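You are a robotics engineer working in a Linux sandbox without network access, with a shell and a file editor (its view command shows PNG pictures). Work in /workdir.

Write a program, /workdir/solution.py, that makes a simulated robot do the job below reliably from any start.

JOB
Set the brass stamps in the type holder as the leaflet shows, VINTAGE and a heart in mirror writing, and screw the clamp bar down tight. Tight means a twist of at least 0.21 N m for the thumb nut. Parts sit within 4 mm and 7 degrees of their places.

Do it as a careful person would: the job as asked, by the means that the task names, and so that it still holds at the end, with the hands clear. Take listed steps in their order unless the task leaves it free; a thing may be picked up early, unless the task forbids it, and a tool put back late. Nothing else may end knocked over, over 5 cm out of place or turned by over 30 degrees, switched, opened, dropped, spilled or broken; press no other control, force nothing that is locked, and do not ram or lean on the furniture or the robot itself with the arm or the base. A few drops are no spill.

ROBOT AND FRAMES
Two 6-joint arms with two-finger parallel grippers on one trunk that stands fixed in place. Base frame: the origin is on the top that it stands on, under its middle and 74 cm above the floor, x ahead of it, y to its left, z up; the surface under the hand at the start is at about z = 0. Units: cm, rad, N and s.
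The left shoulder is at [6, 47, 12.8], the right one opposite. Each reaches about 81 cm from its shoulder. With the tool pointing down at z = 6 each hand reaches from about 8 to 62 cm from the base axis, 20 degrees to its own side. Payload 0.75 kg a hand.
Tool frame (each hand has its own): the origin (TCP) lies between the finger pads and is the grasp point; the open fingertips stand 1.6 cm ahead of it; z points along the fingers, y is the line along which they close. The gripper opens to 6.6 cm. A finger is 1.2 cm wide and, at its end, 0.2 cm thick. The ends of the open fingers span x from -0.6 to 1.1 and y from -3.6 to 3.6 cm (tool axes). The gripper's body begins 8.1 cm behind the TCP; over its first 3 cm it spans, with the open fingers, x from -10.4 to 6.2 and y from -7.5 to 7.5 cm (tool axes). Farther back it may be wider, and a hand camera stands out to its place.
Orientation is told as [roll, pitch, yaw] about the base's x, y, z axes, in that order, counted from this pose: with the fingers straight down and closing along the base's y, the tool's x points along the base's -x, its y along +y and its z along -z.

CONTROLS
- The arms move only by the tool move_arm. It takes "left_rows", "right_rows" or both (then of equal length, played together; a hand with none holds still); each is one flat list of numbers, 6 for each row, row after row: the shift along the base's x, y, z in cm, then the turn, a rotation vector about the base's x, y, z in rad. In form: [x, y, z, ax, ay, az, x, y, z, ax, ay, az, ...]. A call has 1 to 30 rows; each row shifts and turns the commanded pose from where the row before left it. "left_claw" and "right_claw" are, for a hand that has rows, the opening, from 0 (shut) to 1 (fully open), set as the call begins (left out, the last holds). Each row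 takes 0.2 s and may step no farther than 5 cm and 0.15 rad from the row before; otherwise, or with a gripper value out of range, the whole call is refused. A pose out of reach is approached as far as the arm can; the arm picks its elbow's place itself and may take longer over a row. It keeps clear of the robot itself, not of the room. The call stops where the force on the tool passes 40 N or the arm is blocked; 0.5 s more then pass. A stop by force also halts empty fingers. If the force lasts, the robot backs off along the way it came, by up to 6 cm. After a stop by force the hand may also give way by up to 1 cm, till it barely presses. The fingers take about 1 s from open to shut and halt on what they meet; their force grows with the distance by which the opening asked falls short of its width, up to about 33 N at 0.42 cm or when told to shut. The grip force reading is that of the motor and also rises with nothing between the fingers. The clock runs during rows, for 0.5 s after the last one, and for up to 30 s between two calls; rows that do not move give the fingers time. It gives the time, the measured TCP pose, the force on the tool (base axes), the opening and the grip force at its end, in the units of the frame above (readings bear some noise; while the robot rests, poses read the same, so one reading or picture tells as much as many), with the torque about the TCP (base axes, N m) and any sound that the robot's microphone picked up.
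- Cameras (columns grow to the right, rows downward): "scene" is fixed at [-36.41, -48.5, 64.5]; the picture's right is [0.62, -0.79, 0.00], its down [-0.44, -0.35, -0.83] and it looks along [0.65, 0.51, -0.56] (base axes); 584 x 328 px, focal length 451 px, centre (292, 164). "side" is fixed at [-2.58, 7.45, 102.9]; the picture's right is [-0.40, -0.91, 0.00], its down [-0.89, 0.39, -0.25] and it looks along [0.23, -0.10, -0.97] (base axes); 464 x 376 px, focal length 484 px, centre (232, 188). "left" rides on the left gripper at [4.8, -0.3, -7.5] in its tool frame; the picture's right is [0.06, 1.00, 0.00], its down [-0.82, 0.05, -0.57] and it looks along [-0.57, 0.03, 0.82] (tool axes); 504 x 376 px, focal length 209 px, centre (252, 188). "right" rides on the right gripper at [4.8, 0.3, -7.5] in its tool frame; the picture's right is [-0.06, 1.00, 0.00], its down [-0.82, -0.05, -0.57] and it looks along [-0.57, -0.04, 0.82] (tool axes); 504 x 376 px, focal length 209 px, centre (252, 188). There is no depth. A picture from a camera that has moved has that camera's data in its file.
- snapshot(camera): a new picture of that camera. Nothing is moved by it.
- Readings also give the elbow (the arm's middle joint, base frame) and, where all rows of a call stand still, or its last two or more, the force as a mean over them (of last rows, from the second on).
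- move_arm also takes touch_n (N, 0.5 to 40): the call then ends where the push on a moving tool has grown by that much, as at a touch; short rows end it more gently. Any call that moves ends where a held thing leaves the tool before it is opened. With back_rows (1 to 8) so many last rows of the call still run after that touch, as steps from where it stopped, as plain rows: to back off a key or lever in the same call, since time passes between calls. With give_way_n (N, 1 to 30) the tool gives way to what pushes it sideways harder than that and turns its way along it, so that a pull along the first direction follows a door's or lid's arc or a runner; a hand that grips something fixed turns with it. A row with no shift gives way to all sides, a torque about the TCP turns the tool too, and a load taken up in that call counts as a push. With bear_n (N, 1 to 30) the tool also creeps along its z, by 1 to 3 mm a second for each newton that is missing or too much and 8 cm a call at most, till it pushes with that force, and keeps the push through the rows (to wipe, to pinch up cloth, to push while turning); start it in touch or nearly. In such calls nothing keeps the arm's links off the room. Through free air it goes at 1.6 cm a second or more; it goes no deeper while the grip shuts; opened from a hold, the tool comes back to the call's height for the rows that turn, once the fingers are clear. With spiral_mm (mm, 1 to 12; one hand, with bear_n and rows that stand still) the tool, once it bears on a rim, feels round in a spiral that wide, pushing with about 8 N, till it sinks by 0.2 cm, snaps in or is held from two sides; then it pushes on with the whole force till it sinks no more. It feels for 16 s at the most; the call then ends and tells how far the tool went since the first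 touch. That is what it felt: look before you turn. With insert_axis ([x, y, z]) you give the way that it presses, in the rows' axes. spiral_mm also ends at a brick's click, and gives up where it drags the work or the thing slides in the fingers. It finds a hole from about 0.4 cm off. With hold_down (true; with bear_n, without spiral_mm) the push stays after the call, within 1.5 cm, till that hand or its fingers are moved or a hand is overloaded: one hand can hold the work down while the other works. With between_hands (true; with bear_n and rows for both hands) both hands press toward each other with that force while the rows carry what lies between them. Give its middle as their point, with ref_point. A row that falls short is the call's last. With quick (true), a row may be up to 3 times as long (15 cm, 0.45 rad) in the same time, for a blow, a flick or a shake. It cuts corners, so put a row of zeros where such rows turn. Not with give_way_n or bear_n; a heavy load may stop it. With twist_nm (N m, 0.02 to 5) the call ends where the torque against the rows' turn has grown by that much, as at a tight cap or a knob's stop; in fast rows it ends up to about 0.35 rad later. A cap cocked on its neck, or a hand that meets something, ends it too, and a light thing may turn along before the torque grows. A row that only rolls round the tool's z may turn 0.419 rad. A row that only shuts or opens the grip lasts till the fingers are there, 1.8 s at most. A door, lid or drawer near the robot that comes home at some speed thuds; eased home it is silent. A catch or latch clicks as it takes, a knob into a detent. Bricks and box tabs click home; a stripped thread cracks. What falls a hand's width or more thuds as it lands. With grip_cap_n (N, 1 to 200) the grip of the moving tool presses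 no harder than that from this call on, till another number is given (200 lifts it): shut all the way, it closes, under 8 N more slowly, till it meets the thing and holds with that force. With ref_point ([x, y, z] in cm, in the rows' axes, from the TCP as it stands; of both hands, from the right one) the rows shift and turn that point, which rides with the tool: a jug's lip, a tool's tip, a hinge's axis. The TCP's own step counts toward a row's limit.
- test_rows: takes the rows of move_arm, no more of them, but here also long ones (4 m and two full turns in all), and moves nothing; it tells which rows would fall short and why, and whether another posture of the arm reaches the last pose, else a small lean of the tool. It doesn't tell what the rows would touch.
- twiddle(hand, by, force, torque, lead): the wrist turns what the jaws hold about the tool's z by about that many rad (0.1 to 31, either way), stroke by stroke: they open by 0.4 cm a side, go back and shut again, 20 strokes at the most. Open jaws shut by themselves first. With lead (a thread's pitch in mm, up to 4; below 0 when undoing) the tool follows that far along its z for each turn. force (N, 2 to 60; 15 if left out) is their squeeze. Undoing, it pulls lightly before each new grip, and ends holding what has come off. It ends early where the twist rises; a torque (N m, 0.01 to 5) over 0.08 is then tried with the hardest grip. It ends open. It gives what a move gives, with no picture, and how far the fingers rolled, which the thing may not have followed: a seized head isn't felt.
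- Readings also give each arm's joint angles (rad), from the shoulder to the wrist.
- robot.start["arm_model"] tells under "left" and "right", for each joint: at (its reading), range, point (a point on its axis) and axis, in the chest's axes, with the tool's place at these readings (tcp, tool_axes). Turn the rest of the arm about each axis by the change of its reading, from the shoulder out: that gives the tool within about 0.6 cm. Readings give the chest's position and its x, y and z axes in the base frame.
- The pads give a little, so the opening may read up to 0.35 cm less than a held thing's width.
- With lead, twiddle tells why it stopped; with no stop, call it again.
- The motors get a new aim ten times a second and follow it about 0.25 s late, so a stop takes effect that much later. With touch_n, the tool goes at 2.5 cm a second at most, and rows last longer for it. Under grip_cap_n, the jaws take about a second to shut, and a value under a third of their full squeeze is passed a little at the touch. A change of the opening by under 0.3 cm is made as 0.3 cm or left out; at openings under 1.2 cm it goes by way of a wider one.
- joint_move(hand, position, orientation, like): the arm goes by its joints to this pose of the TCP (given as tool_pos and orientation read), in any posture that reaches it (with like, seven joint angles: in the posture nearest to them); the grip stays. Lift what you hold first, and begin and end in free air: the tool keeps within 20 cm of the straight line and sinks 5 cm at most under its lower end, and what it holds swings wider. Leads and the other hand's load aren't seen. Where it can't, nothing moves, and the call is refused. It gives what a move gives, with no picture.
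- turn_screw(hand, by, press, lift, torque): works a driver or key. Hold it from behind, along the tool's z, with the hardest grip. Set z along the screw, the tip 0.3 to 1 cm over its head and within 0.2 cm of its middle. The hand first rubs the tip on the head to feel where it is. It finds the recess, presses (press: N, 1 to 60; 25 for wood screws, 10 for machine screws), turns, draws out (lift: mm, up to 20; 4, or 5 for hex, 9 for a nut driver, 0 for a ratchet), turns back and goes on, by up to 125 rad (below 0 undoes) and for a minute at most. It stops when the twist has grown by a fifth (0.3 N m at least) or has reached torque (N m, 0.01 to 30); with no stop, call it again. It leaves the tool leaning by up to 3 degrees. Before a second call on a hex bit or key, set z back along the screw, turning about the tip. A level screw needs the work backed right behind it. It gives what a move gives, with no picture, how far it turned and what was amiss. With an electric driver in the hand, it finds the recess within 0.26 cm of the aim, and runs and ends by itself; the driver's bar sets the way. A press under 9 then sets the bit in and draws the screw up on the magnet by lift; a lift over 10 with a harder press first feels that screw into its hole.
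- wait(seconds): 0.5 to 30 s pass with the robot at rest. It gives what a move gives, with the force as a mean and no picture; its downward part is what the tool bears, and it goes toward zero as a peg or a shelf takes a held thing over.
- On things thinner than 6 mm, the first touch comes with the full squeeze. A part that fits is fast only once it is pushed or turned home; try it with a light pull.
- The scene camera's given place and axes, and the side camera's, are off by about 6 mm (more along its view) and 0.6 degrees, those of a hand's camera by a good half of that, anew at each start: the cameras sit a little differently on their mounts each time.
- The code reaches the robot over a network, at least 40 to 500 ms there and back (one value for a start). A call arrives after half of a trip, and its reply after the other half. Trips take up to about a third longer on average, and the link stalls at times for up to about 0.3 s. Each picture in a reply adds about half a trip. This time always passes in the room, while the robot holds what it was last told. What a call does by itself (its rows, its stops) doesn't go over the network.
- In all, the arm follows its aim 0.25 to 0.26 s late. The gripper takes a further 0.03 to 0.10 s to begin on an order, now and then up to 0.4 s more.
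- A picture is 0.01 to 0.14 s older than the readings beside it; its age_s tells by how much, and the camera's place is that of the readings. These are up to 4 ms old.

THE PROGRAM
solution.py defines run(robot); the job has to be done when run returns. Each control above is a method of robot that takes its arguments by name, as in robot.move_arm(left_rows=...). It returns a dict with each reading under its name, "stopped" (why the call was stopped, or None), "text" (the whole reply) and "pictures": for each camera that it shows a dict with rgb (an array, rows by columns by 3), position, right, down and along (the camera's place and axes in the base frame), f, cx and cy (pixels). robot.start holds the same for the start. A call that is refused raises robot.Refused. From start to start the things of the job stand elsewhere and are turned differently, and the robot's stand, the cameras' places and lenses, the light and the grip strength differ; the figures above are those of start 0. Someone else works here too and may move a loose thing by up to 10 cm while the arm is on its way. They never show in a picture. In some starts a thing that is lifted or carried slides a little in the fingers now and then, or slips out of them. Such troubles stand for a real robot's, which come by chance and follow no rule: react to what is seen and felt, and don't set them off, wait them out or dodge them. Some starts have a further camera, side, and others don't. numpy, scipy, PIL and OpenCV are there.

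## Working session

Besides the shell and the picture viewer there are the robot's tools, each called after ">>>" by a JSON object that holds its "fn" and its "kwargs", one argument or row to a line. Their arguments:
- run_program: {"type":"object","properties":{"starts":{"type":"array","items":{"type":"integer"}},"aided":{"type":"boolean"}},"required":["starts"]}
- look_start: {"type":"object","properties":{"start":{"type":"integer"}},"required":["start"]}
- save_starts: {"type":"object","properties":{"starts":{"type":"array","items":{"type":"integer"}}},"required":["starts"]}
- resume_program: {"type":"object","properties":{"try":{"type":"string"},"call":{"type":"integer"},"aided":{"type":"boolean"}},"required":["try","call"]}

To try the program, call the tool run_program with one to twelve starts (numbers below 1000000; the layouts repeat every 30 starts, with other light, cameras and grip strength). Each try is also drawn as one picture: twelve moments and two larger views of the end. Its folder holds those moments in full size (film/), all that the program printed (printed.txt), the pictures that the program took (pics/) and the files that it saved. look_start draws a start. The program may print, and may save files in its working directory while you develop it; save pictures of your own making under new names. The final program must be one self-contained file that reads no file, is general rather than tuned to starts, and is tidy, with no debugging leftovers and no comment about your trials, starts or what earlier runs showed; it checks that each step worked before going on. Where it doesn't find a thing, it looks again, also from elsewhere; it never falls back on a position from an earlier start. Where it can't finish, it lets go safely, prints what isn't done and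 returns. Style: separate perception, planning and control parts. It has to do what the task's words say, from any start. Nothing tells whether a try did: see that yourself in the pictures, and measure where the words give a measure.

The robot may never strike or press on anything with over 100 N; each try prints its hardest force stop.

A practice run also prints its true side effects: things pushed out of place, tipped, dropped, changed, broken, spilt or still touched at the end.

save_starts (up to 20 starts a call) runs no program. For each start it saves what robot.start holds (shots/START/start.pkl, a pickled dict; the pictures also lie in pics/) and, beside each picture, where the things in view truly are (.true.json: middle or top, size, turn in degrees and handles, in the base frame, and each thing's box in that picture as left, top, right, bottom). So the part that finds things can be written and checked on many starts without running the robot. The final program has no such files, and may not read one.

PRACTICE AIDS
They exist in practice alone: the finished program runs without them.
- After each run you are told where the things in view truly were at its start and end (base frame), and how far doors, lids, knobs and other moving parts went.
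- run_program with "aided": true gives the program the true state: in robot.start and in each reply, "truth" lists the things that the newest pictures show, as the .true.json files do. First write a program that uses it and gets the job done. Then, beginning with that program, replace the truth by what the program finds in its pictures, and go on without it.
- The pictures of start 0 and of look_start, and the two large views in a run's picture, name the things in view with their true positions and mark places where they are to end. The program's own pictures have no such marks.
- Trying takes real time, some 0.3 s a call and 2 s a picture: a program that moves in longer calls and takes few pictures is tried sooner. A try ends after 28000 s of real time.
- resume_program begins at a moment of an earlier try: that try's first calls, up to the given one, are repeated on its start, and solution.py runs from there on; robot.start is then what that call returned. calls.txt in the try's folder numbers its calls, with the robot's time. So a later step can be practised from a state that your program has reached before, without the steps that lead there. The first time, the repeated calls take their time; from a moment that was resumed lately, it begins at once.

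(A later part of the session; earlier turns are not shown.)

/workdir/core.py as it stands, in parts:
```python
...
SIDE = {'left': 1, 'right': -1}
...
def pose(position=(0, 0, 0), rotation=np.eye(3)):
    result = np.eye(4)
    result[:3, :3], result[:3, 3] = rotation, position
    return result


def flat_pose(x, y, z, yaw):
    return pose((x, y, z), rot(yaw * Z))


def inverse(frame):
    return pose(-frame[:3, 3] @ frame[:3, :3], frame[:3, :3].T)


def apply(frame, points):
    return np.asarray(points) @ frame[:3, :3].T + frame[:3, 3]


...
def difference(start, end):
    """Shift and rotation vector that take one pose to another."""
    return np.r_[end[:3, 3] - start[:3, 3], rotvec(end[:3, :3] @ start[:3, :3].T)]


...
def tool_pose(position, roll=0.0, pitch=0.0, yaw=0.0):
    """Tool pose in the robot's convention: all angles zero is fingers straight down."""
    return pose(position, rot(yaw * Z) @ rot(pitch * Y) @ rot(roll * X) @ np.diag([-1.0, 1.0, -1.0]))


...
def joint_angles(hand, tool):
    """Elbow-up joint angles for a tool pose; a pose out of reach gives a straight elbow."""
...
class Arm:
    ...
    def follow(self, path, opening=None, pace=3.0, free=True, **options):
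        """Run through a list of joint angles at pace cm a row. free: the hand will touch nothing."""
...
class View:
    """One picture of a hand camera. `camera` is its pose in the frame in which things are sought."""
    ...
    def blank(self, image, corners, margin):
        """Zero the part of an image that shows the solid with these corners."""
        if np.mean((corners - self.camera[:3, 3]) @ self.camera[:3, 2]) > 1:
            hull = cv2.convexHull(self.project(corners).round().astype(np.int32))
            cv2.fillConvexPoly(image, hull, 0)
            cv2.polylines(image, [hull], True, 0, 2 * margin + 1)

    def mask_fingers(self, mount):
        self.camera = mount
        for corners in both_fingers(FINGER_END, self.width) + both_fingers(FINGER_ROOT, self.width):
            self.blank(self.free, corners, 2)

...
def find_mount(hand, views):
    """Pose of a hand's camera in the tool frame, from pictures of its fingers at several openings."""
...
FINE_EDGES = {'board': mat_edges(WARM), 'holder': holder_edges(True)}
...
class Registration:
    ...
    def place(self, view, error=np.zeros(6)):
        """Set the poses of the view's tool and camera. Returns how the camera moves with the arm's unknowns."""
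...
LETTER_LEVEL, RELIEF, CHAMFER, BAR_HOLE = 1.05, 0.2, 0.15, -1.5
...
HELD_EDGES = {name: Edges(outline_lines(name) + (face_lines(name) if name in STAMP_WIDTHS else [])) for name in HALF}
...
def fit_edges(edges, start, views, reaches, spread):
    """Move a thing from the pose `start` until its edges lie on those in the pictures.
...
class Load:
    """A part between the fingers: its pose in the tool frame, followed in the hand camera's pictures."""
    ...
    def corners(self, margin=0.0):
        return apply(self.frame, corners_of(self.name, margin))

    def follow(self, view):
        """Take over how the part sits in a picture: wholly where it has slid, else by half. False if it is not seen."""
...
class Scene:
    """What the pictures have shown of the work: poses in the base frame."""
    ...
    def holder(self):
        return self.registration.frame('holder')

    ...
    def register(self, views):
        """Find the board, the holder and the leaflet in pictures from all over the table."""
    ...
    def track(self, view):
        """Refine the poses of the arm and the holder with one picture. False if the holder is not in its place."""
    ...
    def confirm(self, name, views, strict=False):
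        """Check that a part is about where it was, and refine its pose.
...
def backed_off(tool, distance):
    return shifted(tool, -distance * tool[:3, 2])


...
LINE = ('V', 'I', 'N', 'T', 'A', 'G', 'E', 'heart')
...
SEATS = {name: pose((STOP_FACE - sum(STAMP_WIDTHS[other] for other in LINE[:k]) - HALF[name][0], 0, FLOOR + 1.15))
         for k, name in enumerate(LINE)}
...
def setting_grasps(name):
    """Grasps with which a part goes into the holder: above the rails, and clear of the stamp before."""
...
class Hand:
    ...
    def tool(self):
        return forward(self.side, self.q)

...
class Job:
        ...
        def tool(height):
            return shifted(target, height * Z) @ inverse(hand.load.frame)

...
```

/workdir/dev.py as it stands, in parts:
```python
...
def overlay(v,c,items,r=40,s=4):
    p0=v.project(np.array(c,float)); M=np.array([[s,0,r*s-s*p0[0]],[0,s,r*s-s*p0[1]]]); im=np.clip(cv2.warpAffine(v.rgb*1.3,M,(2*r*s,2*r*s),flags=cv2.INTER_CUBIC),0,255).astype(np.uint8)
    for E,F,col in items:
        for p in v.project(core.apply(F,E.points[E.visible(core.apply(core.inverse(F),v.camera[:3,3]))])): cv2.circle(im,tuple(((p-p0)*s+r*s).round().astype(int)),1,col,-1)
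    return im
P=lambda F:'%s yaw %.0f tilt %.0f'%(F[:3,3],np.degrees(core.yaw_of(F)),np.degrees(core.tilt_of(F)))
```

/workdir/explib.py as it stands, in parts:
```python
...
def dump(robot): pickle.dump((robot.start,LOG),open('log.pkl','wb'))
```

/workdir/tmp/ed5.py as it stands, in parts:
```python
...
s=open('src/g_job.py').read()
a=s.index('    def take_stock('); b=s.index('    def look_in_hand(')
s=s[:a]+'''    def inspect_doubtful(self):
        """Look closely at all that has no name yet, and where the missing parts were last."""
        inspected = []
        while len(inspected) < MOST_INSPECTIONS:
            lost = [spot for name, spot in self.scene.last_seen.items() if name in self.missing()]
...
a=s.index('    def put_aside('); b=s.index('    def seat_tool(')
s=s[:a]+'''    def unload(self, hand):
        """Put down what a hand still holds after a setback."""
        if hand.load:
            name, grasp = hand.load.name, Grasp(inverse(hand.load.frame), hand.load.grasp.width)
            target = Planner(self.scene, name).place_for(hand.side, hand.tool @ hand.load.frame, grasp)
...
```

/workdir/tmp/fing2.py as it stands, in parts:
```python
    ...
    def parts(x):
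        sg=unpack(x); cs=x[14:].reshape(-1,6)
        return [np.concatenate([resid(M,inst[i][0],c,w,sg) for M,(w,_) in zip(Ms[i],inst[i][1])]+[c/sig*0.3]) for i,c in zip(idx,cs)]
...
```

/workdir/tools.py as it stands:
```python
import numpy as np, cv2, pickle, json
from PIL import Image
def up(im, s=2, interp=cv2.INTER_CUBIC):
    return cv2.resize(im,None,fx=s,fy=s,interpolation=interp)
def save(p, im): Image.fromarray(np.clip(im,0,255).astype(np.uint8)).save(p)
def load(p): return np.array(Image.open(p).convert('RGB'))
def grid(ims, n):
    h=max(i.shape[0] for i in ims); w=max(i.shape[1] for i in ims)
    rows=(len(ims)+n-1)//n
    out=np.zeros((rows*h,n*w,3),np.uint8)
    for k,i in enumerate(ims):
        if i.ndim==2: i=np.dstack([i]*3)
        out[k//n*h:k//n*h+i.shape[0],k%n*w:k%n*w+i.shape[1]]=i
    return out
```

```bash
cd /workdir && cat src/d_parts.py | sed -n 331,600p; cat dev.py
```

```text
    starts = [board @ flat_pose(along, BOARD_HALF[1] + back, -MAT_LEVEL, math.pi / 2) @ leaning
              for back in (2, 6) for along in range(-12, 13, 3)]
    return max((fit_edges(LEAFLET_EDGES, start, ahead, (2, 2, 1.5, 1, 0.5, 0.3, 0.1), (2, 2, 0.01, 0.001, 0.001, 0.05))
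                for start in starts), key=lambda fit: fit[1])


def inside(frame, points, low, high):
    """Which points lie over the rectangle from low to high in the frame."""
    local = apply(inverse(frame), points)[..., :2]
    return np.all((local > low[:2]) & (local < high[:2]), axis=-1)


class Load:
    """A part between the fingers: its pose in the tool frame, followed in the hand camera's pictures."""
    SLIDING = (0.5, 0.02, 0.5, 0.02, 0.15, 0.02)

    def __init__(self, name, frame, grasp):
        # The closing fingers centre the part and turn it square to their pads.
        turn = rot(np.cross(frame[:3, :3] @ grasp.tool[:3, 1], Y))
        self.name, self.grasp, self.frame = name, grasp, pose(frame[:3, 3] * (1, 0, 1), turn @ frame[:3, :3])
        self.in_sight, self.touched_early = True, False

    def corners(self, margin=0.0):
        return apply(self.frame, corners_of(self.name, margin))

    def follow(self, view):
        """Take over how the part sits in a picture: wholly where it has slid, else by half. False if it is not seen."""
        def fit(start):
            return fit_edges(edges, start, [view], (0.3, 0.3, 0.2, 0.1, 0.1), self.SLIDING)

        edges = (HELD_EDGES if sight_of(view, self.frame)[2] > 0.45 else OUTLINES)[self.name]
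        seen, support = fit(self.frame)
        if support < 0.72:
            starts = [twisted(self.frame, np.array([x, 0, z, 0, pitch, 0]), FINGERTIP)
                      for x in (-0.4, 0, 0.4) for z in (0, 0.4) for pitch in (-0.2, 0, 0.2)]
            seen, support = max([(seen, support + 0.08)] + [fit(start) for start in starts], key=lambda entry: entry[1])
        slide = difference(self.frame, seen) * (1, 0, 1, 0, 1, 0)
        # A part slides out of the fingers, never into them.
        if support > 0.5 and slide[2] > -0.3:
            slid = np.linalg.norm(slide[:3]) > 0.2 or abs(slide[4]) > 0.06
            self.frame = twisted(self.frame, slide if slid else slide / 2, self.frame[:3, 3])
        return support > 0.3


FLOOR = 1.38


class Scene:
    """What the pictures have shown of the work: poses in the base frame."""

    def __init__(self):
        self.registration = Registration()
        self.gains, self.leaflet = {}, None
        self.parts = {}
        self.guessed = set()  # stamps that were told by their shape alone
        self.last_seen = {}  # where parts have gone missing
        self.unknown = []  # places where something lies that has no name yet

    @property
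    def sought(self):
        return [name for name in HALF if name not in self.parts]

    @property
    def board(self):
        return self.registration.frame('board')

    @property
    def holder(self):
        return self.registration.frame('holder')

    def take_in(self, name, frame, guessed=False):
        """Note where a part is. Whatever had its name before needs another look."""
        if name in self.parts:
            self.unknown.append(self.parts[name][:3, 3])
        self.parts[name] = frame
        self.guessed = self.guessed | {name} if guessed else self.guessed - {name}

    def is_open(self, name):
        return name not in self.parts or name in self.guessed

    def forget(self, name):
        self.last_seen[name] = self.parts.pop(name)[:3, 3]

    def ground(self, points):
        """Height of the table, the board or the holder's plate under the points."""
        on_board = inside(self.board, points, -BOARD_HALF, BOARD_HALF)
        return np.where(inside(self.holder, points, *HOLDER_BOXES[0]), MAT_LEVEL + FLOOR, MAT_LEVEL * on_board)

    def levels_near(self, point, radius=2.5):
        return np.unique(self.ground(point + np.c_[ring(radius, 8), np.zeros(8)]))

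    def bears(self, name, frame):
        """Whether the ground is right under a part that is level, and nowhere higher."""
        bottom = frame[2, 3] - height_of(name, frame)
        return (np.abs(self.levels_near(frame[:3, 3], 0.3) - bottom).min() < 0.2
                and self.ground(apply(frame, corners_of(name, -0.3))).max() < bottom + 0.2)

    def carry_along(self, holder_before):
        """What lies on the holder has moved with it."""
        for name, frame in self.parts.items():
            if inside(holder_before, frame[:3, 3], *HOLDER_BOXES[0]):
                self.parts[name] = self.holder @ inverse(holder_before) @ frame

    def balance_colours(self, views, board):
        """Scale the colours of each camera so that the mat is the same grey in all its pictures."""
        mat = apply(board, grid_of(*[centred_steps(half - 2, 0.5) for half in MAT_HALF], 0.0).reshape(1, -1, 3))
        for hand in SIDE:
            own = [view for view in views if view.hand == hand]
            self.gains[hand] = (70 / np.nanmedian(blend(own, mat)[0], axis=0)).astype(np.float32)
            for view in own:
                view.rgb *= self.gains[hand]

    def register(self, views):
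        """Find the board, the holder and the leaflet in pictures from all over the table."""
        def support(rough):
            self.registration.restarted(views, *rough)
            return support_of('board', views) * support_of('holder', views)

        boards, before = [find_board(*top_view(views, MAT_LEVEL + 0.5), band) for band in (4, 2, 14)], self.holder
        if not self.gains:
            self.balance_colours(views, flat_pose(*boards[0][:2], MAT_LEVEL, boards[0][2]))
        holders = [find_holder(*top_view(views, MAT_LEVEL + PLATE_TOP), channel) for channel in (2, 1)]
        holders += [] if self.leaflet is None else [(*before[:2, 3], yaw_of(before))]
        registration = self.registration.restarted(views, *max(itertools.product(boards, holders), key=support))
        leaflet, leaflet_support = find_leaflet(registration.frame('board'), views)
        if min(leaflet_support, support_of('board', views), support_of('holder', views)) < 0.35:
            return False
        self.registration, self.leaflet = registration, leaflet
        self.carry_along(before)
        return True

    def masked(self, view, level):
        """A copy of the view in which the known parts with their middles above a level are masked."""
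        view = copy.copy(view)
        view.free = view.free.copy()
        for name, frame in self.parts.items():
            if frame[2, 3] > level:
                view.blank(view.free, apply(frame, corners_of(name)), 1)
        return view

    def track(self, view):
        """Refine the poses of the arm and the holder with one picture. False if the holder is not in its place."""
        registration, before, bare = self.registration, self.holder, self.masked(view, 0.0)
        saved = registration.x.copy(), registration.covariance.copy()
        registration.loosen(view.hand, 0.08)
        registration.absorb([bare], (8, 5, 3, 2, 2))
        view.support = bare.support
        if bare.support['holder'][1] > 25 and support_of('holder', [bare]) < 0.35:
            registration.x, registration.covariance = saved
            return False
        view.tool, view.camera = bare.tool, bare.camera
        self.carry_along(before)
        return True

    def confirm(self, name, views, strict=False):
        """Check that a part is about where it was, and refine its pose.

        Unless strict, a part in the hand's shadow passes with a poorer match if it has not moved.
        """
        before = self.parts[name]
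        views = views_of(views, before[:3, 3])
        if name in STAMP_WIDTHS and is_upright(before):
            frame, score = fit_letter(name, before, views)
            good, poor = 0.84, 0.6
            if score < good:
                fits = [fit_letter(name, before @ pose((*shift, 0)), views) for shift in ring(0.3, 8)]
                better = [fit for fit in fits if fit[1] > score + 0.05]
                frame, score = max(better, key=lambda fit: fit[1], default=(frame, score))
            if score > good:
                self.guessed = self.guessed - {name}
        else:
            views = [self.masked(view, before[2, 3] + 0.3) for view in views]
            frame, score = fit_edges(OUTLINES[name], before, views, (0.6, 0.4, 0.3, 0.2, 0.1, 0.1), ON_FLAT)
            good, poor = 0.4, 0.2
        found = score > (good if strict or np.linalg.norm((frame - before)[:3, 3]) > 0.3 else poor)
        if found:
            self.parts[name] = frame
        return found

    def blobs(self, views, near=None):
        """Patches in the colours of the parts that no known part accounts for: a list of (blue, places)."""
        places = grid_of(np.arange(3, 57, 0.25), np.arange(-50, 50, 0.25), 0.0)
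        places[..., 2] = self.ground(places) + 0.7
        free = ~inside(self.holder, places, (-17.5, -1.9), (PLATE_ENDS[0] - 1, 1.9))
        free &= ~inside(self.leaflet, places, (-1, -LEAFLET_HALF_WIDTH), (99, LEAFLET_HALF_WIDTH))
        if near is not None:
            free &= np.linalg.norm(places - near, axis=2) < 7
        votes, found = np.nan_to_num(blend((tinted(view, self.board, self.parts) for view in views), places, 2)), []
        for blue in (0, 1):
            mask = cv2.morphologyEx(np.uint8((votes[..., blue] > 0.52) & free), cv2.MORPH_OPEN, np.ones((4, 4)))
            count, labels = cv2.connectedComponents(mask)
            found += [(blue, places[labels == k]) for k in range(1, count) if np.sum(labels == k) > 20]
        return found

    def find_letters(self, places, views, least):
        """Take in the upright stamps in a patch whose letters match at least so well."""
        centre, candidates = places.mean(0), []
        radius = np.linalg.norm(places - centre, axis=1).max() + 1.2
        nearest = views_of(views, centre) or views
        for level in self.levels_near(centre):
            spotted = sorted(spot_letters(nearest, centre, radius, level), key=lambda entry: -entry[0])
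            candidates += [(name, *fit_letter(name, frame, views_of(views, frame[:3, 3])))
                           for score, name, frame in spotted[:4] if score > 0.65]
        taken = False
        for name, frame, score in sorted(candidates, key=lambda entry: -entry[2]):
            apart = all(np.linalg.norm((frame - other)[:2, 3]) > HALF[known].min() + 0.7 * HALF[name].min()
                        for known, other in self.parts.items())
            if score > (least if self.is_open(name) else 0.95) and apart and self.bears(name, frame):
                self.take_in(name, frame)
                taken = True
        return taken

    def fit_patch(self, name, places, views):
        """The pose of a part that fits a patch best, and a score for it."""
        centre = places.mean(0)
        views, levels = views_of(views, centre, 8), self.levels_near(centre)
        if not views:
            return None, 0.0
        if name == 'bar':
            along = np.linalg.svd(places[:, :2] - centre[:2], full_matrices=False)[2][0]
            turns = [rot(math.atan2(along[1], along[0]) * Z) @ rot(roll * X) for roll in (0, -0.5, 0.5, math.pi / 2)]
        elif name == 'nut':
            turns = [np.eye(3)] + [rot(yaw * Z) @ rot(tilt * X) for tilt in (0.5, 1.5)
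                                   for yaw in np.arange(6) * math.pi / 3]
        else:
            turns = [rot(yaw * Z) @ rot(axis * math.pi / 2) for axis in (0 * X, X, Y, 2 * X)
                     for yaw in np.arange(6) * math.pi / 6]
        starts = [touching(name, pose(centre, turn), level) for turn in turns for level in levels]
        if name == 'bar':
            starts = [start @ pose(shift * X) for start in starts for shift in (-1, 0, 1)]
        frame, score = fit_outline(name, starts, views, levels)
        if name == 'bar':
            return turn_to_hole(frame, views), score
        if name == 'nut':
            return frame if frame[2, 2] > 0 else frame @ pose(rotation=rot(math.pi * X)), score
        return turn_to_letter(name, frame, views)

    def identify(self, views, near=None, close=False):
        """Find the parts that are not yet known. From afar, only what is beyond doubt is taken in.

        What is left over is kept in `unknown`, to be looked at more closely or kept clear of.
        """
        if close:
            self.find_letters(near + np.c_[ring(2.0), np.zeros(24)], views, 0.9)
        while any([self.find_letters(places, views, 0.86 if close else 0.94)
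                   for blue, places in self.blobs(views, near) if not blue]):
            pass
        fits = [(name, *self.fit_patch(name, places, views)) for blue, places in self.blobs(views, near)
                for name in HALF if self.is_open(name) and (name == 'bar') == blue and (close or name == 'nut')]
        for name, frame, score in sorted(fits, key=lambda entry: -entry[2]):
            clear = score > 0.35 if close else score > 0.7 and tilt_of(frame) < 0.02
            if clear and all(np.linalg.norm((frame - other)[:3, 3]) > 1.0 for other in self.parts.values()):
                guessed = name in STAMP_WIDTHS and letter_evidence(name, frame, views_of(views, frame[:3, 3])) < 0.9
                if name not in self.parts or (name in self.guessed and not guessed):
                    self.take_in(name, frame, guessed)
        spots = [places.mean(0) for _, places in sorted(self.blobs(views, near), key=lambda blob: -len(blob[1]))]
        if near is not None:
            covered = [near] + spots + [frame[:3, 3] for frame in self.parts.values()]
            spots += [spot for spot in self.unknown if np.linalg.norm((covered - spot)[:, :2], axis=1).min() > 2]
        self.unknown = spots if self.sought else []

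    def recheck(self, views, near=None):
        """Forget the parts, of all or of those near a point, that the pictures no longer show in their places."""
        for name, frame in list(self.parts.items()):
            if (near is None or np.linalg.norm(frame[:3, 3] - near) < 4) and not self.confirm(name, views, strict=True):
                self.forget(name)


"""dev: state of a logged run at a call, using the run's own solution.py; plus drawing helpers"""
import sys, importlib.util, numpy as np, cv2, pickle, os
sys.path.insert(0,'/workdir')
import core, devlog, devtrace
from tools import *
np.set_printoptions(precision=2,suppress=True,linewidth=200)
def events(folder, stop=None):
    """replays with the run's own code; returns list of (call, method, scene copy before, args) for scene methods, cached"""
    import copy
    spec=importlib.util.spec_from_file_location('old',folder+'/solution.py'); old=importlib.util.module_from_spec(spec); spec.loader.exec_module(old)
    old.print=lambda *a:None
    robot=devlog.Replay(folder,stop); job=old.Job(robot); ev=[]; depth=[0]
    def fresh(o):
        if isinstance(o,list): return [fresh(x) for x in o]
        if type(o).__name__ in('View','Scene','Registration','Load'):
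            n=getattr(core,type(o).__name__); r=n.__new__(n); r.__dict__.update({k:(v if k in('rgb','glare') else fresh(v)) for k,v in o.__dict__.items()})
            if hasattr(r,'rgb') and not hasattr(r,'glare'): r.glare=r.rgb[...,0]>248*(job.scene.gains[r.hand][0] if job.scene.gains else 1)
            return r
        return copy.copy(o) if isinstance(o,(dict,np.ndarray)) else o
    def wrap(cls,name):
        f=getattr(cls,name)
        def g(s,*a,**k):
            e=[robot.i,name,fresh(s),fresh(list(a)),k,None]
            if not depth[0]: ev.append(e)
            depth[0]+=1
            try: e[5]=f(s,*a,**k)
            finally: depth[0]-=1
            return e[5]
        setattr(cls,name,g)
    for n in('confirm','track','identify','register','recheck'): wrap(old.Scene,n)
    wrap(old.Load,'follow')
    try: job.work()
    except devlog.End: pass
    return ev, robot
def truth_at(robot,call):
    T={}
    for e in [robot.start]+[l[2] for l in robot.log[:call]]:
        for t in e.get('truth') or []: T[t['name']]=t
    return T
def overlay(v,c,items,r=40,s=4):
    p0=v.project(np.array(c,float)); M=np.array([[s,0,r*s-s*p0[0]],[0,s,r*s-s*p0[1]]]); im=np.clip(cv2.warpAffine(v.rgb*1.3,M,(2*r*s,2*r*s),flags=cv2.INTER_CUBIC),0,255).astype(np.uint8)
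    for E,F,col in items:
        for p in v.project(core.apply(F,E.points[E.visible(core.apply(core.inverse(F),v.camera[:3,3]))])): cv2.circle(im,tuple(((p-p0)*s+r*s).round().astype(int)),1,col,-1)
    return im
P=lambda F:'%s yaw %.0f tilt %.0f'%(F[:3,3],np.degrees(core.yaw_of(F)),np.degrees(core.tilt_of(F)))
```

```bash
cd /workdir && cat > tmp/g4.py <<'E'
import sys; sys.path.insert(0,'/workdir')
from dev import *
from core import *
import json,glob
from PIL import Image
def loadpics(d,ref):
    st,log,_=pickle.load(open(ref+'/log.pkl','rb'))
    M={}
    for h in SIDE:
        j=json.load(open(sorted(glob.glob(ref+f'/pics/000_{h}.json'))[0]))
        C=pose(j['position'],np.array([j['right'],j['down'],j['along']]).T)
        M[h]=inverse(tool_pose(st[h+'_tool_pos'],*st[h+'_orientation']))@C
    out=[]
    for f in sorted(glob.glob(d+'/pics/*.json')):
        n=os.path.basename(f)[:-5]
        if n.startswith('000') or 'true' in n: continue
        h=n.split('_')[1]; j=json.load(open(f))
        u,_,vt=np.linalg.svd(np.array([j['right'],j['down'],j['along']]).T)
        out.append((n,h,j,joint_angles(h,pose(j['position'],u@vt)@inverse(M[h])),f[:-5]+'.png'))
    return out
def mk(p,width,scene=None):
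    n,h,j,q,f=p
    v=View(dict(j,rgb=np.array(Image.open(f).convert('RGB'))),h,q,width); v.n=n
    if scene:
        v.mask_fingers(scene.registration.mounts[h]); v.rgb*=scene.gains.get(h,1)
    return v
if __name__=='__main__':
    ps=loadpics('runs/023_start233','runs/024_start233'); s=Scene()
    for h,k in(('left',0),('right',3)): s.registration.mounts[h]=find_mount(h,[mk(p,w) for p,w in zip(ps[k:k+3],(6.6,3.6,1.5))])
    vs=[mk(p,6.6,s) for p in ps[6:30]]
    for v in vs: s.registration.place(v)
    print(s.register(vs),P(s.holder),s.registration.x[:18]*57.3)
    pickle.dump((s,ps),open('tmp/s233.pkl','wb'))
E
./py tmp/g4.py; grep -n "regist\|bar" runs/024_start233/trace.txt | cut -c1-220| head -20; grep -n -A22 "confirm bar" runs/024_start233/trace.txt | cut -c1-200 | head -24;  grep -n -B2 -A22 "^def setting_grasps" src/e_plan.py
```

```text
True [20.58 -3.3   1.12] yaw 113 tilt 0 [-1.44  0.93 -0.78  4.01 -0.9   1.83 -0.05 -0.36  0.09  0.95  0.67 -0.44 -3.21 -0.78 -0.05  0.01 -0.48 -0.05]
2:  67 survey done: holder [20.55 -3.34  1.12] yaw 113 tilt 0 sought ['A', 'G', 'bar'] unknown [[34.0, 18.0], [43.0, -24.0], [28.0, -42.0]]
4:  77       [34.19 17.72  1.63] yaw -151 tilt 0 | bar [ 14.2  -20.78   0.51] yaw 96 tilt 0 | true [ 13.69 -20.87] z 0.48 yaw 95 tilt 0
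101: 321 PICK bar left [34.19 17.72  1.63] yaw -151 tilt 0 lean 0 open 4.0 cost 2.1 -> seat
102: 323       confirm bar True [-0.06 -0.02  0.  ] 0.82
103: 325       confirm bar True [-0.01 -0.02  0.  ] 0.80
111: 342       confirm bar True [ 0.05 -0.07 -0.  ] 0.94
112: 342    check bar [-4.08 -0.02  1.88] yaw -0 tilt 0 | true [-4.03  0.04] z 1.88 yaw -1 tilt 0
133: 501       confirm bar True [0.02 0.1  0.  ] 0.68
143: 501    review bar [-3.99 -0.08  1.9 ] yaw -0 tilt 0 | true [-4.12  0.01] z 1.88 yaw 0 tilt 0
102: 323       confirm bar True [-0.06 -0.02  0.  ] 0.82
103: 325       confirm bar True [-0.01 -0.02  0.  ] 0.80
104- 329    held [-0.32 -0.    1.32] want [-0.33  0.    1.4 ] w 2.15 f 28.0
105- 331       in hand True fit [ 0.01  0.2  -0.33] sup 0.77 SLID [ 0.01  0.2  -0.33] 
106- 336       in hand True fit [-0.01 -0.02 -0.72] sup 0.57  wide 0.60
107- 337    lined [-0.01 -0.02 -0.1 ]
108- 338    lower (0, 0, 1.0) at [0.08 0.02 1.06] True F [1.3, -0.3, 1.5]
109- 339    lower (0, 0, 0.0) at [0.05 0.07 0.18] True F [-0.4, 0.1, 0.6]
110- 339    release [-3.95  0.07  2.06] yaw -0 tilt 0 F [-0.4, 0.1, 0.6]
111: 342       confirm bar True [ 0.05 -0.07 -0.  ] 0.94
112- 342    check bar [-4.08 -0.02  1.88] yaw -0 tilt 0 | true [-4.03  0.04] z 1.88 yaw -1 tilt 0
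113- 342 PICK nut left [23.56 21.34  1.76] yaw -59 tilt 0 lean 0 open 4.8 cost 3.3 -> seat
114- 344       confirm nut True [-0.13 -0.11  0.09] 0.90
115- 346       confirm nut True [-0.04 -0.02  0.03] 0.89
116- 350    held [0.06 0.   1.23] want [0.  0.  1.3] w 2.92 f 27.6
117- 352       in hand True fit [-0.05  0.03  0.89] sup 0.83  
118- 352       track True {'board': (39, 40), 'holder': (49, 60)} [-0.02  0.15  0.  ]
119- 356       in hand True fit [-0.06  0.1   0.5 ] sup 0.94  
120- 362    lined [-0.04 -0.   -0.06]
121- 365    stroke 5.4 Tz 0.09 w 2.85 [-5.54  0.03  4.69] F [0.1, -2.9, 5.3]
122- 365    release [-5.54  0.03  3.39] yaw 22 tilt 0 F [0.1, -2.9, 5.3]
123- 368       confirm nut True [ 0.01  0.02 -0.05] 0.87
124- 368    check nut [-5.49 -0.01  3.47] yaw -3 tilt 0 | true [-5.46  0.02] z 3.48 yaw 158 tilt 0
125- 379    stroke 10.7 Tz 0.08 w 2.85 [-5.2   0.11  4.06] F [-2.4, 7.8, -12.9]
152-
153-
154:def setting_grasps(name):
155-    """Grasps with which a part goes into the holder: above the rails, and clear of the stamp before."""
156-    if name == 'nut':
157-        return [grasp_of(name, (-FINGERTIP[0], 0, z), Y, -Z) for z in (-0.33, -0.2)]
158-    if name == 'bar':
159-        tips = [(x, 0, z) for x in (-0.5, -2.0, 0.6) for z in (-0.28, -0.1)]
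160-    else:
161-        tips = [(min(0, HALF[name][0] - 0.95), 0, 0.1)]
162-    return [grasp_of(name, tip, closing, -Z) for tip in tips for closing in (Y, -Y)]
163-
164-
165-def carrying_grasps(name, frame):
166-    """Grasps across a part as it lies, with the hand leaning more or less."""
167-    closings = [rot(yaw * Z) @ Y for yaw in np.arange(12) * math.pi / 6] if name == 'nut' else [Y, -Y]
168-    closings += [X, -X] if name in STAMP_WIDTHS else [Z, -Z]
169-    depths, grasps = (0.3, -0.1) if name in STAMP_WIDTHS else (0.3, 0.15), []
170-    for closing in closings:
171-        if abs(frame[2, :3] @ closing) < 0.7:
172-            down = unit(closing * (frame[2, :3] @ closing) - frame[2, :3])
173-            approaches = [rot(closing * lean) @ down for lean in np.radians(np.arange(-50, 51, 10))]
174-            grasps += [grasp_of(name, depth * approach, closing, approach)
175-                       for approach in approaches for depth in depths]
176-    return grasps
```

```bash
cd /workdir && cat > tmp/g5.py <<'E'
import sys; sys.path.insert(0,'/workdir'); sys.path.insert(0,'/workdir/tmp')
from g4 import *
s,ps=pickle.load(open('tmp/s233.pkl','rb')); byn={p[0]:p for p in ps}
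for n in LINE: s.parts[n]=s.holder@SEATS[n]
for n in('342_left','345_left','348_left','350_left'):
    v=mk(byn[n],6.6,s); s.registration.place(v); s.track(v)
s.parts['bar']=flat_pose(34.19,17.72,1.63,math.radians(-151))
for n in('362_left','364_left'):
    v=mk(byn[n],4.0,s); s.registration.place(v); s.track(v); print(s.confirm('bar',[v]),P(s.parts['bar']))
t=inverse(s.parts['bar'])@v.tool
gs=setting_grasps('bar'); g=min(gs,key=lambda g:np.abs(difference(backed_off(g.tool,2.6),t)).sum()); print(g.tool)
L=Load('bar',inverse(g.tool),g); del s.parts['bar']; ims=[]
for n in('369_left','374_left','380_left','385_left','393_left','399_left','405_left','417_left'):
    v=mk(byn[n],2.15,s); b=L.frame; 
    f1,s1=fit_edges(HELD_EDGES['bar'],b,[v],(0.3,0.3,0.2,0.1,0.1),Load.SLIDING)
    ok=L.follow(v); d=difference(inverse(g.tool),L.frame)
    mount=v.camera
    v.blank(v.free,L.corners(0.15),2); s.registration.place(v); r=s.track(v)
    W=v.camera@inverse(mount)@L.frame
    print(n,ok,'first',difference(inverse(g.tool),f1),round(s1,2),'taken',d[[0,2,4]],r,v.support,'hole at',apply(inverse(s.holder)@v.tool@L.frame,(BAR_HOLE,0,-.5)),P(s.holder))
    ims.append(overlay(v,apply(W,(0.3,0,0)),[(HELD_EDGES['bar'],W,(255,255,0)),(FINE_EDGES['holder'],s.holder,(255,0,0))],r=100,s=2))
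cv2.imwrite('tmp/a.png',np.vstack([np.hstack(ims[:4]),np.hstack(ims[4:])])[...,::-1])
E
./py tmp/g5.py
```

```text
True [34.24 17.82  1.63] yaw -151 tilt 0
True [34.22 17.79  1.63] yaw -151 tilt 0
[[ 1.   -0.   -0.    0.33]
 [ 0.   -1.   -0.    0.  ]
 [ 0.   -0.   -1.    1.4 ]
 [ 0.    0.    0.    1.  ]]
369_left True first [-0.04 -0.    0.16  0.01 -0.   -0.  ] 0.8 taken [-0.02  0.08 -0.  ] True {'board': (37, 37), 'holder': (44, 46)} hole at [-5.59 -0.04  6.17] [20.6  -3.24  1.12] yaw 114 tilt 0
374_left True first [-0.05  0.    0.16  0.   -0.01  0.  ] 0.64 taken [-0.04  0.12 -0.  ] True {'board': (31, 33), 'holder': (35, 40)} hole at [-5.62 -0.1   3.25] [20.61 -3.23  1.12] yaw 113 tilt 0
380_left True first [-0.04  0.    0.15  0.   -0.01 -0.  ] 0.7 taken [-0.04  0.14 -0.  ] True {'board': (32, 33), 'holder': (35, 40)} hole at [-5.63  0.01  3.48] [20.61 -3.23  1.12] yaw 113 tilt 0
385_left True first [-0.15  0.01  0.12 -0.01 -0.04 -0.  ] 0.72 taken [-0.09  0.13 -0.02] True {'board': (31, 32), 'holder': (35, 39)} hole at [-5.72  0.01  2.95] [20.61 -3.22  1.12] yaw 113 tilt 0
393_left True first [ 0.01  0.01 -0.26  0.   -0.41 -0.  ] 0.83 taken [-0.09  0.13 -0.02] True {'board': (31, 32), 'holder': (37, 39)} hole at [-5.36 -0.03  2.98] [20.62 -3.22  1.12] yaw 113 tilt 0
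399_left True first [ 0.01  0.01 -0.26 -0.   -0.38 -0.  ] 0.86 taken [-0.09  0.13 -0.02] True {'board': (30, 31), 'holder': (41, 42)} hole at [-5.74  0.13  3.22] [20.57 -3.11  1.12] yaw 113 tilt 0
405_left True first [ 0.03  0.   -0.28 -0.   -0.42 -0.  ] 0.95 taken [-0.09  0.13 -0.02] True {'board': (32, 33), 'holder': (39, 39)} hole at [-5.76 -0.2   3.45] [20.56 -3.09  1.12] yaw 113 tilt 0
417_left True first [ 0.02  0.   -0.31 -0.   -0.39 -0.  ] 0.82 taken [-0.09  0.13 -0.02] True {'board': (51, 56), 'holder': (37, 44)} hole at [  8.9 -11.7   6.5] [20.6  -3.19  1.12] yaw 113 tilt 0
```

View /workdir/tmp/a.png

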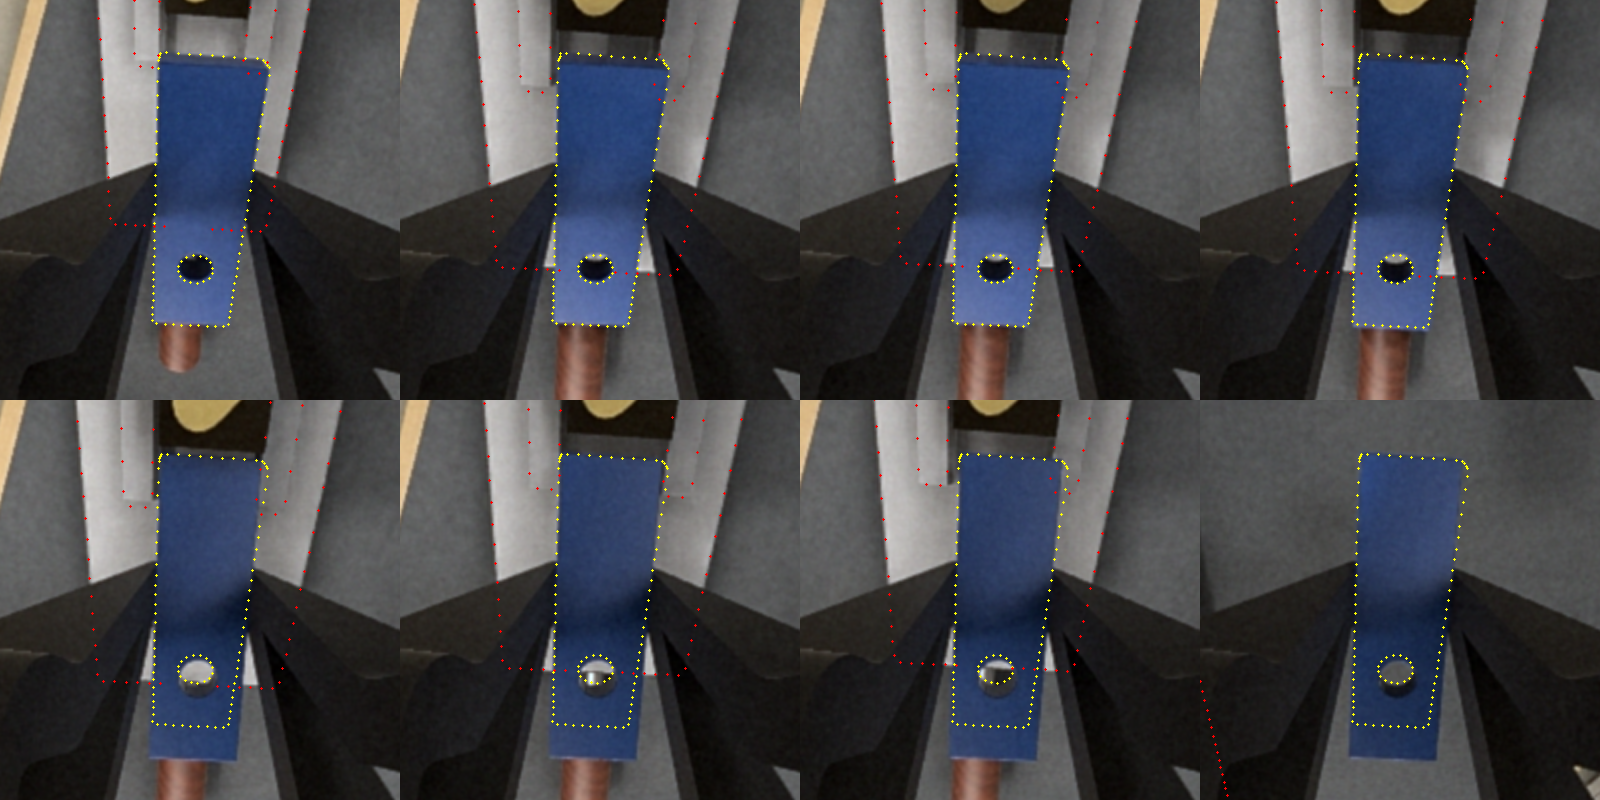

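```bash
cd /workdir && for d in runs/01[89]* runs/02[0-4]*; do [ -f $d/trace.txt ] && echo "$(basename $d): $(grep -E 'lower \(.*, (1.0|0.0)\)' $d/trace.txt | sed -E 's/.*lower \(([^)]*)\) at \[([^]]*)\] (True|False).*/\3/' | tr '\n' ' ' | sed 's/True/T/g;s/False/F/g')"; done | grep F; echo; grep -h "lower (-0.45" runs/01[89]*/trace.txt runs/02[0-4]*/trace.txt | grep -c True;  grep -h "lower (-0.45" runs/01[89]*/trace.txt runs/02[0-4]*/trace.txt | grep -c False; ls -d runs/01[89]* runs/02[0-4]* | wc -l; sed -n 1,152p src/e_plan.py
```

```text
019_start130: F F T T 
021_start188: F T T 
022_start191: F T T 
022_start223: F T T 
022_start225: F T T 
022_start229: F T T 

379
0
54
# ----------------------------------------------------------------------------------------------
# Planning: reach, clearance and paths
# ----------------------------------------------------------------------------------------------

JOINT_LOW = np.array([-2.9, -1.7, 0.56, -2.9, 0.25, -2.85])
JOINT_HIGH = np.array([2.9, 1.15, 2.95, 2.9, 2.08, 2.85])
TRAVEL_HEIGHT = 9.5


def box_surface(low, high, spacing):
    steps = [np.linspace(a, b, math.ceil((b - a) / spacing) + 1) for a, b in zip(low, high)]
    points = np.array(list(itertools.product(*steps)))
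    return points[np.any((points == low) | (points == high), axis=1)]


def finger_points():
    depths = (0, 0.4, 0.8, 1.2, 1.7, 2.3, 3.0, 3.8, 4.6, 5.6, 6.6)
    return np.array([(x, y, 1.55 - depth) for depth in depths for y in (0.08 * depth, min(0.22 + 0.43 * depth, 2.6))
                     for x in np.linspace(-0.27 - 0.37 * depth, 0.83 + 0.21 * depth, 4)])


FINGER_POINTS = finger_points()
# Spheres (x, y, z, radius) that cover the gripper's body, its camera and the wrist.
HAND_SPHERES = np.vstack([np.c_[points, np.full(len(points), 0.6)] for points in (
    box_surface((-10.0, -2.6, -13.5), (5.8, 2.6, -8.5), 1.8), box_surface((-3.1, -7.1, -11.5), (3.1, 7.1, -6.6), 1.8))]
    + [(4.8, 0, -8.3, 1.3), (0, 0, -16, 4.5), (0, 0, -20, 4.5)])


def box_distances(points, boxes):
    """Signed distance of each point to the nearest of the boxes (pose, half sizes)."""
    frames, halves = np.array([box[0] for box in boxes]), np.array([box[1] for box in boxes])

    def distances(places):
        local = frames[:, :3, :3].transpose(0, 2, 1) @ (places.T - frames[:, :3, 3:])
        beyond = np.abs(local) - halves[..., None]
        return np.sqrt((np.maximum(beyond, 0) ** 2).sum(1)) + np.minimum(beyond.max(1), 0)

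    middle = points.mean(0, keepdims=True)
    rough = distances(middle)[:, 0]
    near = rough <= rough.min() + 2 * np.linalg.norm(points - middle, axis=1).max()
    frames, halves = frames[near], halves[near]
    return distances(points).min(0)


def clearance(tool, opening, boxes, load=None):
    """Least distance from the hand, and the points it carries, to the boxes."""
    fingers = np.vstack(both_fingers(FINGER_POINTS, opening) + ([] if load is None else [load]))
    body = box_distances(apply(tool, HAND_SPHERES[:, :3]), boxes) - HAND_SPHERES[:, 3]
    return min(box_distances(apply(tool, fingers), boxes).min(), body.min() - 0.4)


def reachable(hand, tool):
    q = joint_angles(hand, tool)
    return bool(np.all((q > JOINT_LOW) & (q < JOINT_HIGH)))


def backed_off(tool, distance):
    return shifted(tool, -distance * tool[:3, 2])


def hovering(tool):
    """The pose above a grasp from which the hand looks at it and travels."""
    hover = backed_off(tool, 4.0)
    return shifted(hover, max(1.0, TRAVEL_HEIGHT - hover[2, 3]) * Z)


def route(hand, start, goal, opening, boxes, load=None):
    """A path of joint angles between two raised poses, by way of the room near the robot if need be."""
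    def drawn_back(q):
        tool = forward(hand, q)
        return joint_angles(hand, tool_pose((min(tool[0, 3], 26), tool[1, 3], max(tool[2, 3], 13)),
                                            yaw=yaw_of(tool @ np.diag([-1, 1, -1, 1]))))

    best = (-np.inf, None)
    for stops in ([], [drawn_back(start)], [drawn_back(goal)], [drawn_back(start), drawn_back(goal)]):
        corners = [start] + stops + [goal]
        path = [q for a, b in zip(corners, corners[1:]) for q in joint_path(hand, a, b)]
        room = [clearance(forward(hand, q), opening, boxes, load) for q in [start] + path]
        if min(room) > min(0.8, room[0] - 0.1, room[-1] - 0.1):
            return path
        best = max(best, (min(room), path), key=lambda entry: entry[0])
    return best[1]


def obstacles(scene, without=None):
    """Boxes (pose, half sizes) round all that the hand must keep clear of."""
    def box(frame, low, high):
        return frame @ pose(np.add(low, high) / 2), np.subtract(high, low) / 2

    boxes = [box(np.eye(4), (-50, -99, -9), (99, 99, 0)), box(scene.board, (*-BOARD_HALF, -9), (*BOARD_HALF, 0)),
             box(scene.holder, (STUD - 0.4, -0.4, 0), (STUD + 0.4, 0.4, STUD_TOP)),
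             box(scene.leaflet, (-0.9, -LEAFLET_HALF_WIDTH - 0.6, -9),
                 (14, LEAFLET_HALF_WIDTH + 0.6, LEAFLET_HEIGHT + 1))]
    boxes += [box(scene.holder, *corners) for corners in HOLDER_BOXES]
    for yaw in np.arange(4) * math.pi / 4:
        boxes += [box(flat_pose(0, 0, 0, yaw), (-5.2, -2.2, 0), (5.2, 2.2, 16))]
        boxes += [box(flat_pose(*shoulder(hand)[:2], 0, yaw), (-10, -4, 0), (10, 4, 18)) for hand in SIDE]
    return (boxes + [(frame, HALF[name]) for name, frame in scene.parts.items() if name != without]
            + [(pose(spot), np.array([1.3, 1.3, 1.6])) for spot in scene.unknown])


def strain(hand, tool):
    """Grows where the arm is stretched or the hand leans."""
    return 4 * max(0.0, 1.05 - joint_angles(hand, tool)[2]) + 2 * (1 + tool[2, 2])


def look_poses(point, boxes, count, hand, first_yaw):
    """A hand, if it can be the given one, and poses from which it sees a point closely from different sides."""
    options = []
    for side in SIDE:
        poses = []
        for yaw, pitch in itertools.product(first_yaw + np.arange(-4, 4) * math.pi / 4, (0, -0.3, 0.25, -0.55)):
            turn = tool_pose((0, 0, 0), 0, pitch, yaw)[:3, :3]
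            tool = pose(point - turn @ (-3.6, 0, 5.6), turn)
            tool[2, 3] = max(tool[2, 3], 7.0)
            if reachable(side, tool) and reachable(side, hovering(tool)) and clearance(tool, FULL_OPENING, boxes) > 0.8:
                poses += [] if poses and poses[-1][0] == yaw else [(yaw, tool)]
        chosen = [poses[int(k * len(poses) / min(count, len(poses)))][1] for k in range(min(count, len(poses)))]
        chosen.sort(key=lambda tool: joint_angles(side, tool)[5])
        options.append((len(poses) + 0.5 * (side == hand), side, chosen))
    return max(options, key=lambda option: option[0])[1:]


# ----------------------------------------------------------------------------------------------
# Planning: grasps, and the way of each part to its seat
# ----------------------------------------------------------------------------------------------

LINE = ('V', 'I', 'N', 'T', 'A', 'G', 'E', 'heart')
ORDER = LINE + ('bar', 'nut')
STUD, STUD_TOP, THREAD_PITCH = -5.5, 2.98, 0.125
SEATS = {name: pose((STOP_FACE - sum(STAMP_WIDTHS[other] for other in LINE[:k]) - HALF[name][0], 0, FLOOR + 1.15))
         for k, name in enumerate(LINE)}
SEATS.update(bar=pose((STUD - BAR_HOLE, 0, FLOOR + 0.5)), nut=pose((STUD, 0, FLOOR + 1.6)))

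# A grasp is the tool's pose in the part's frame, and the width that it spans.
Grasp = collections.namedtuple('Grasp', 'tool width')
# The hand takes the part at `frame`, to its seat or, if there is a target, to that pose on the table.
Move = collections.namedtuple('Move', 'cost hand frame grasp opening target')


def grasp_of(name, tip, closing, approach):
    """The grasp with the middle of the fingertips at tip."""
    turn = np.array([np.cross(closing, approach), closing, approach]).T
    width = 3.0 if name == 'nut' and abs(closing[2]) < 0.5 else 2 * np.abs(closing) @ HALF[name]
    return Grasp(pose(tip - turn @ FINGERTIP, turn), width)


def twins(name, frame):
    """The poses of a part that look just like this one."""
    count = {'nut': 24, 'I': 2, 'N': 2}.get(name, 1)
    return [frame @ flat_pose(0, 0, 0, 2 * math.pi * k / count) for k in range(count)]
```

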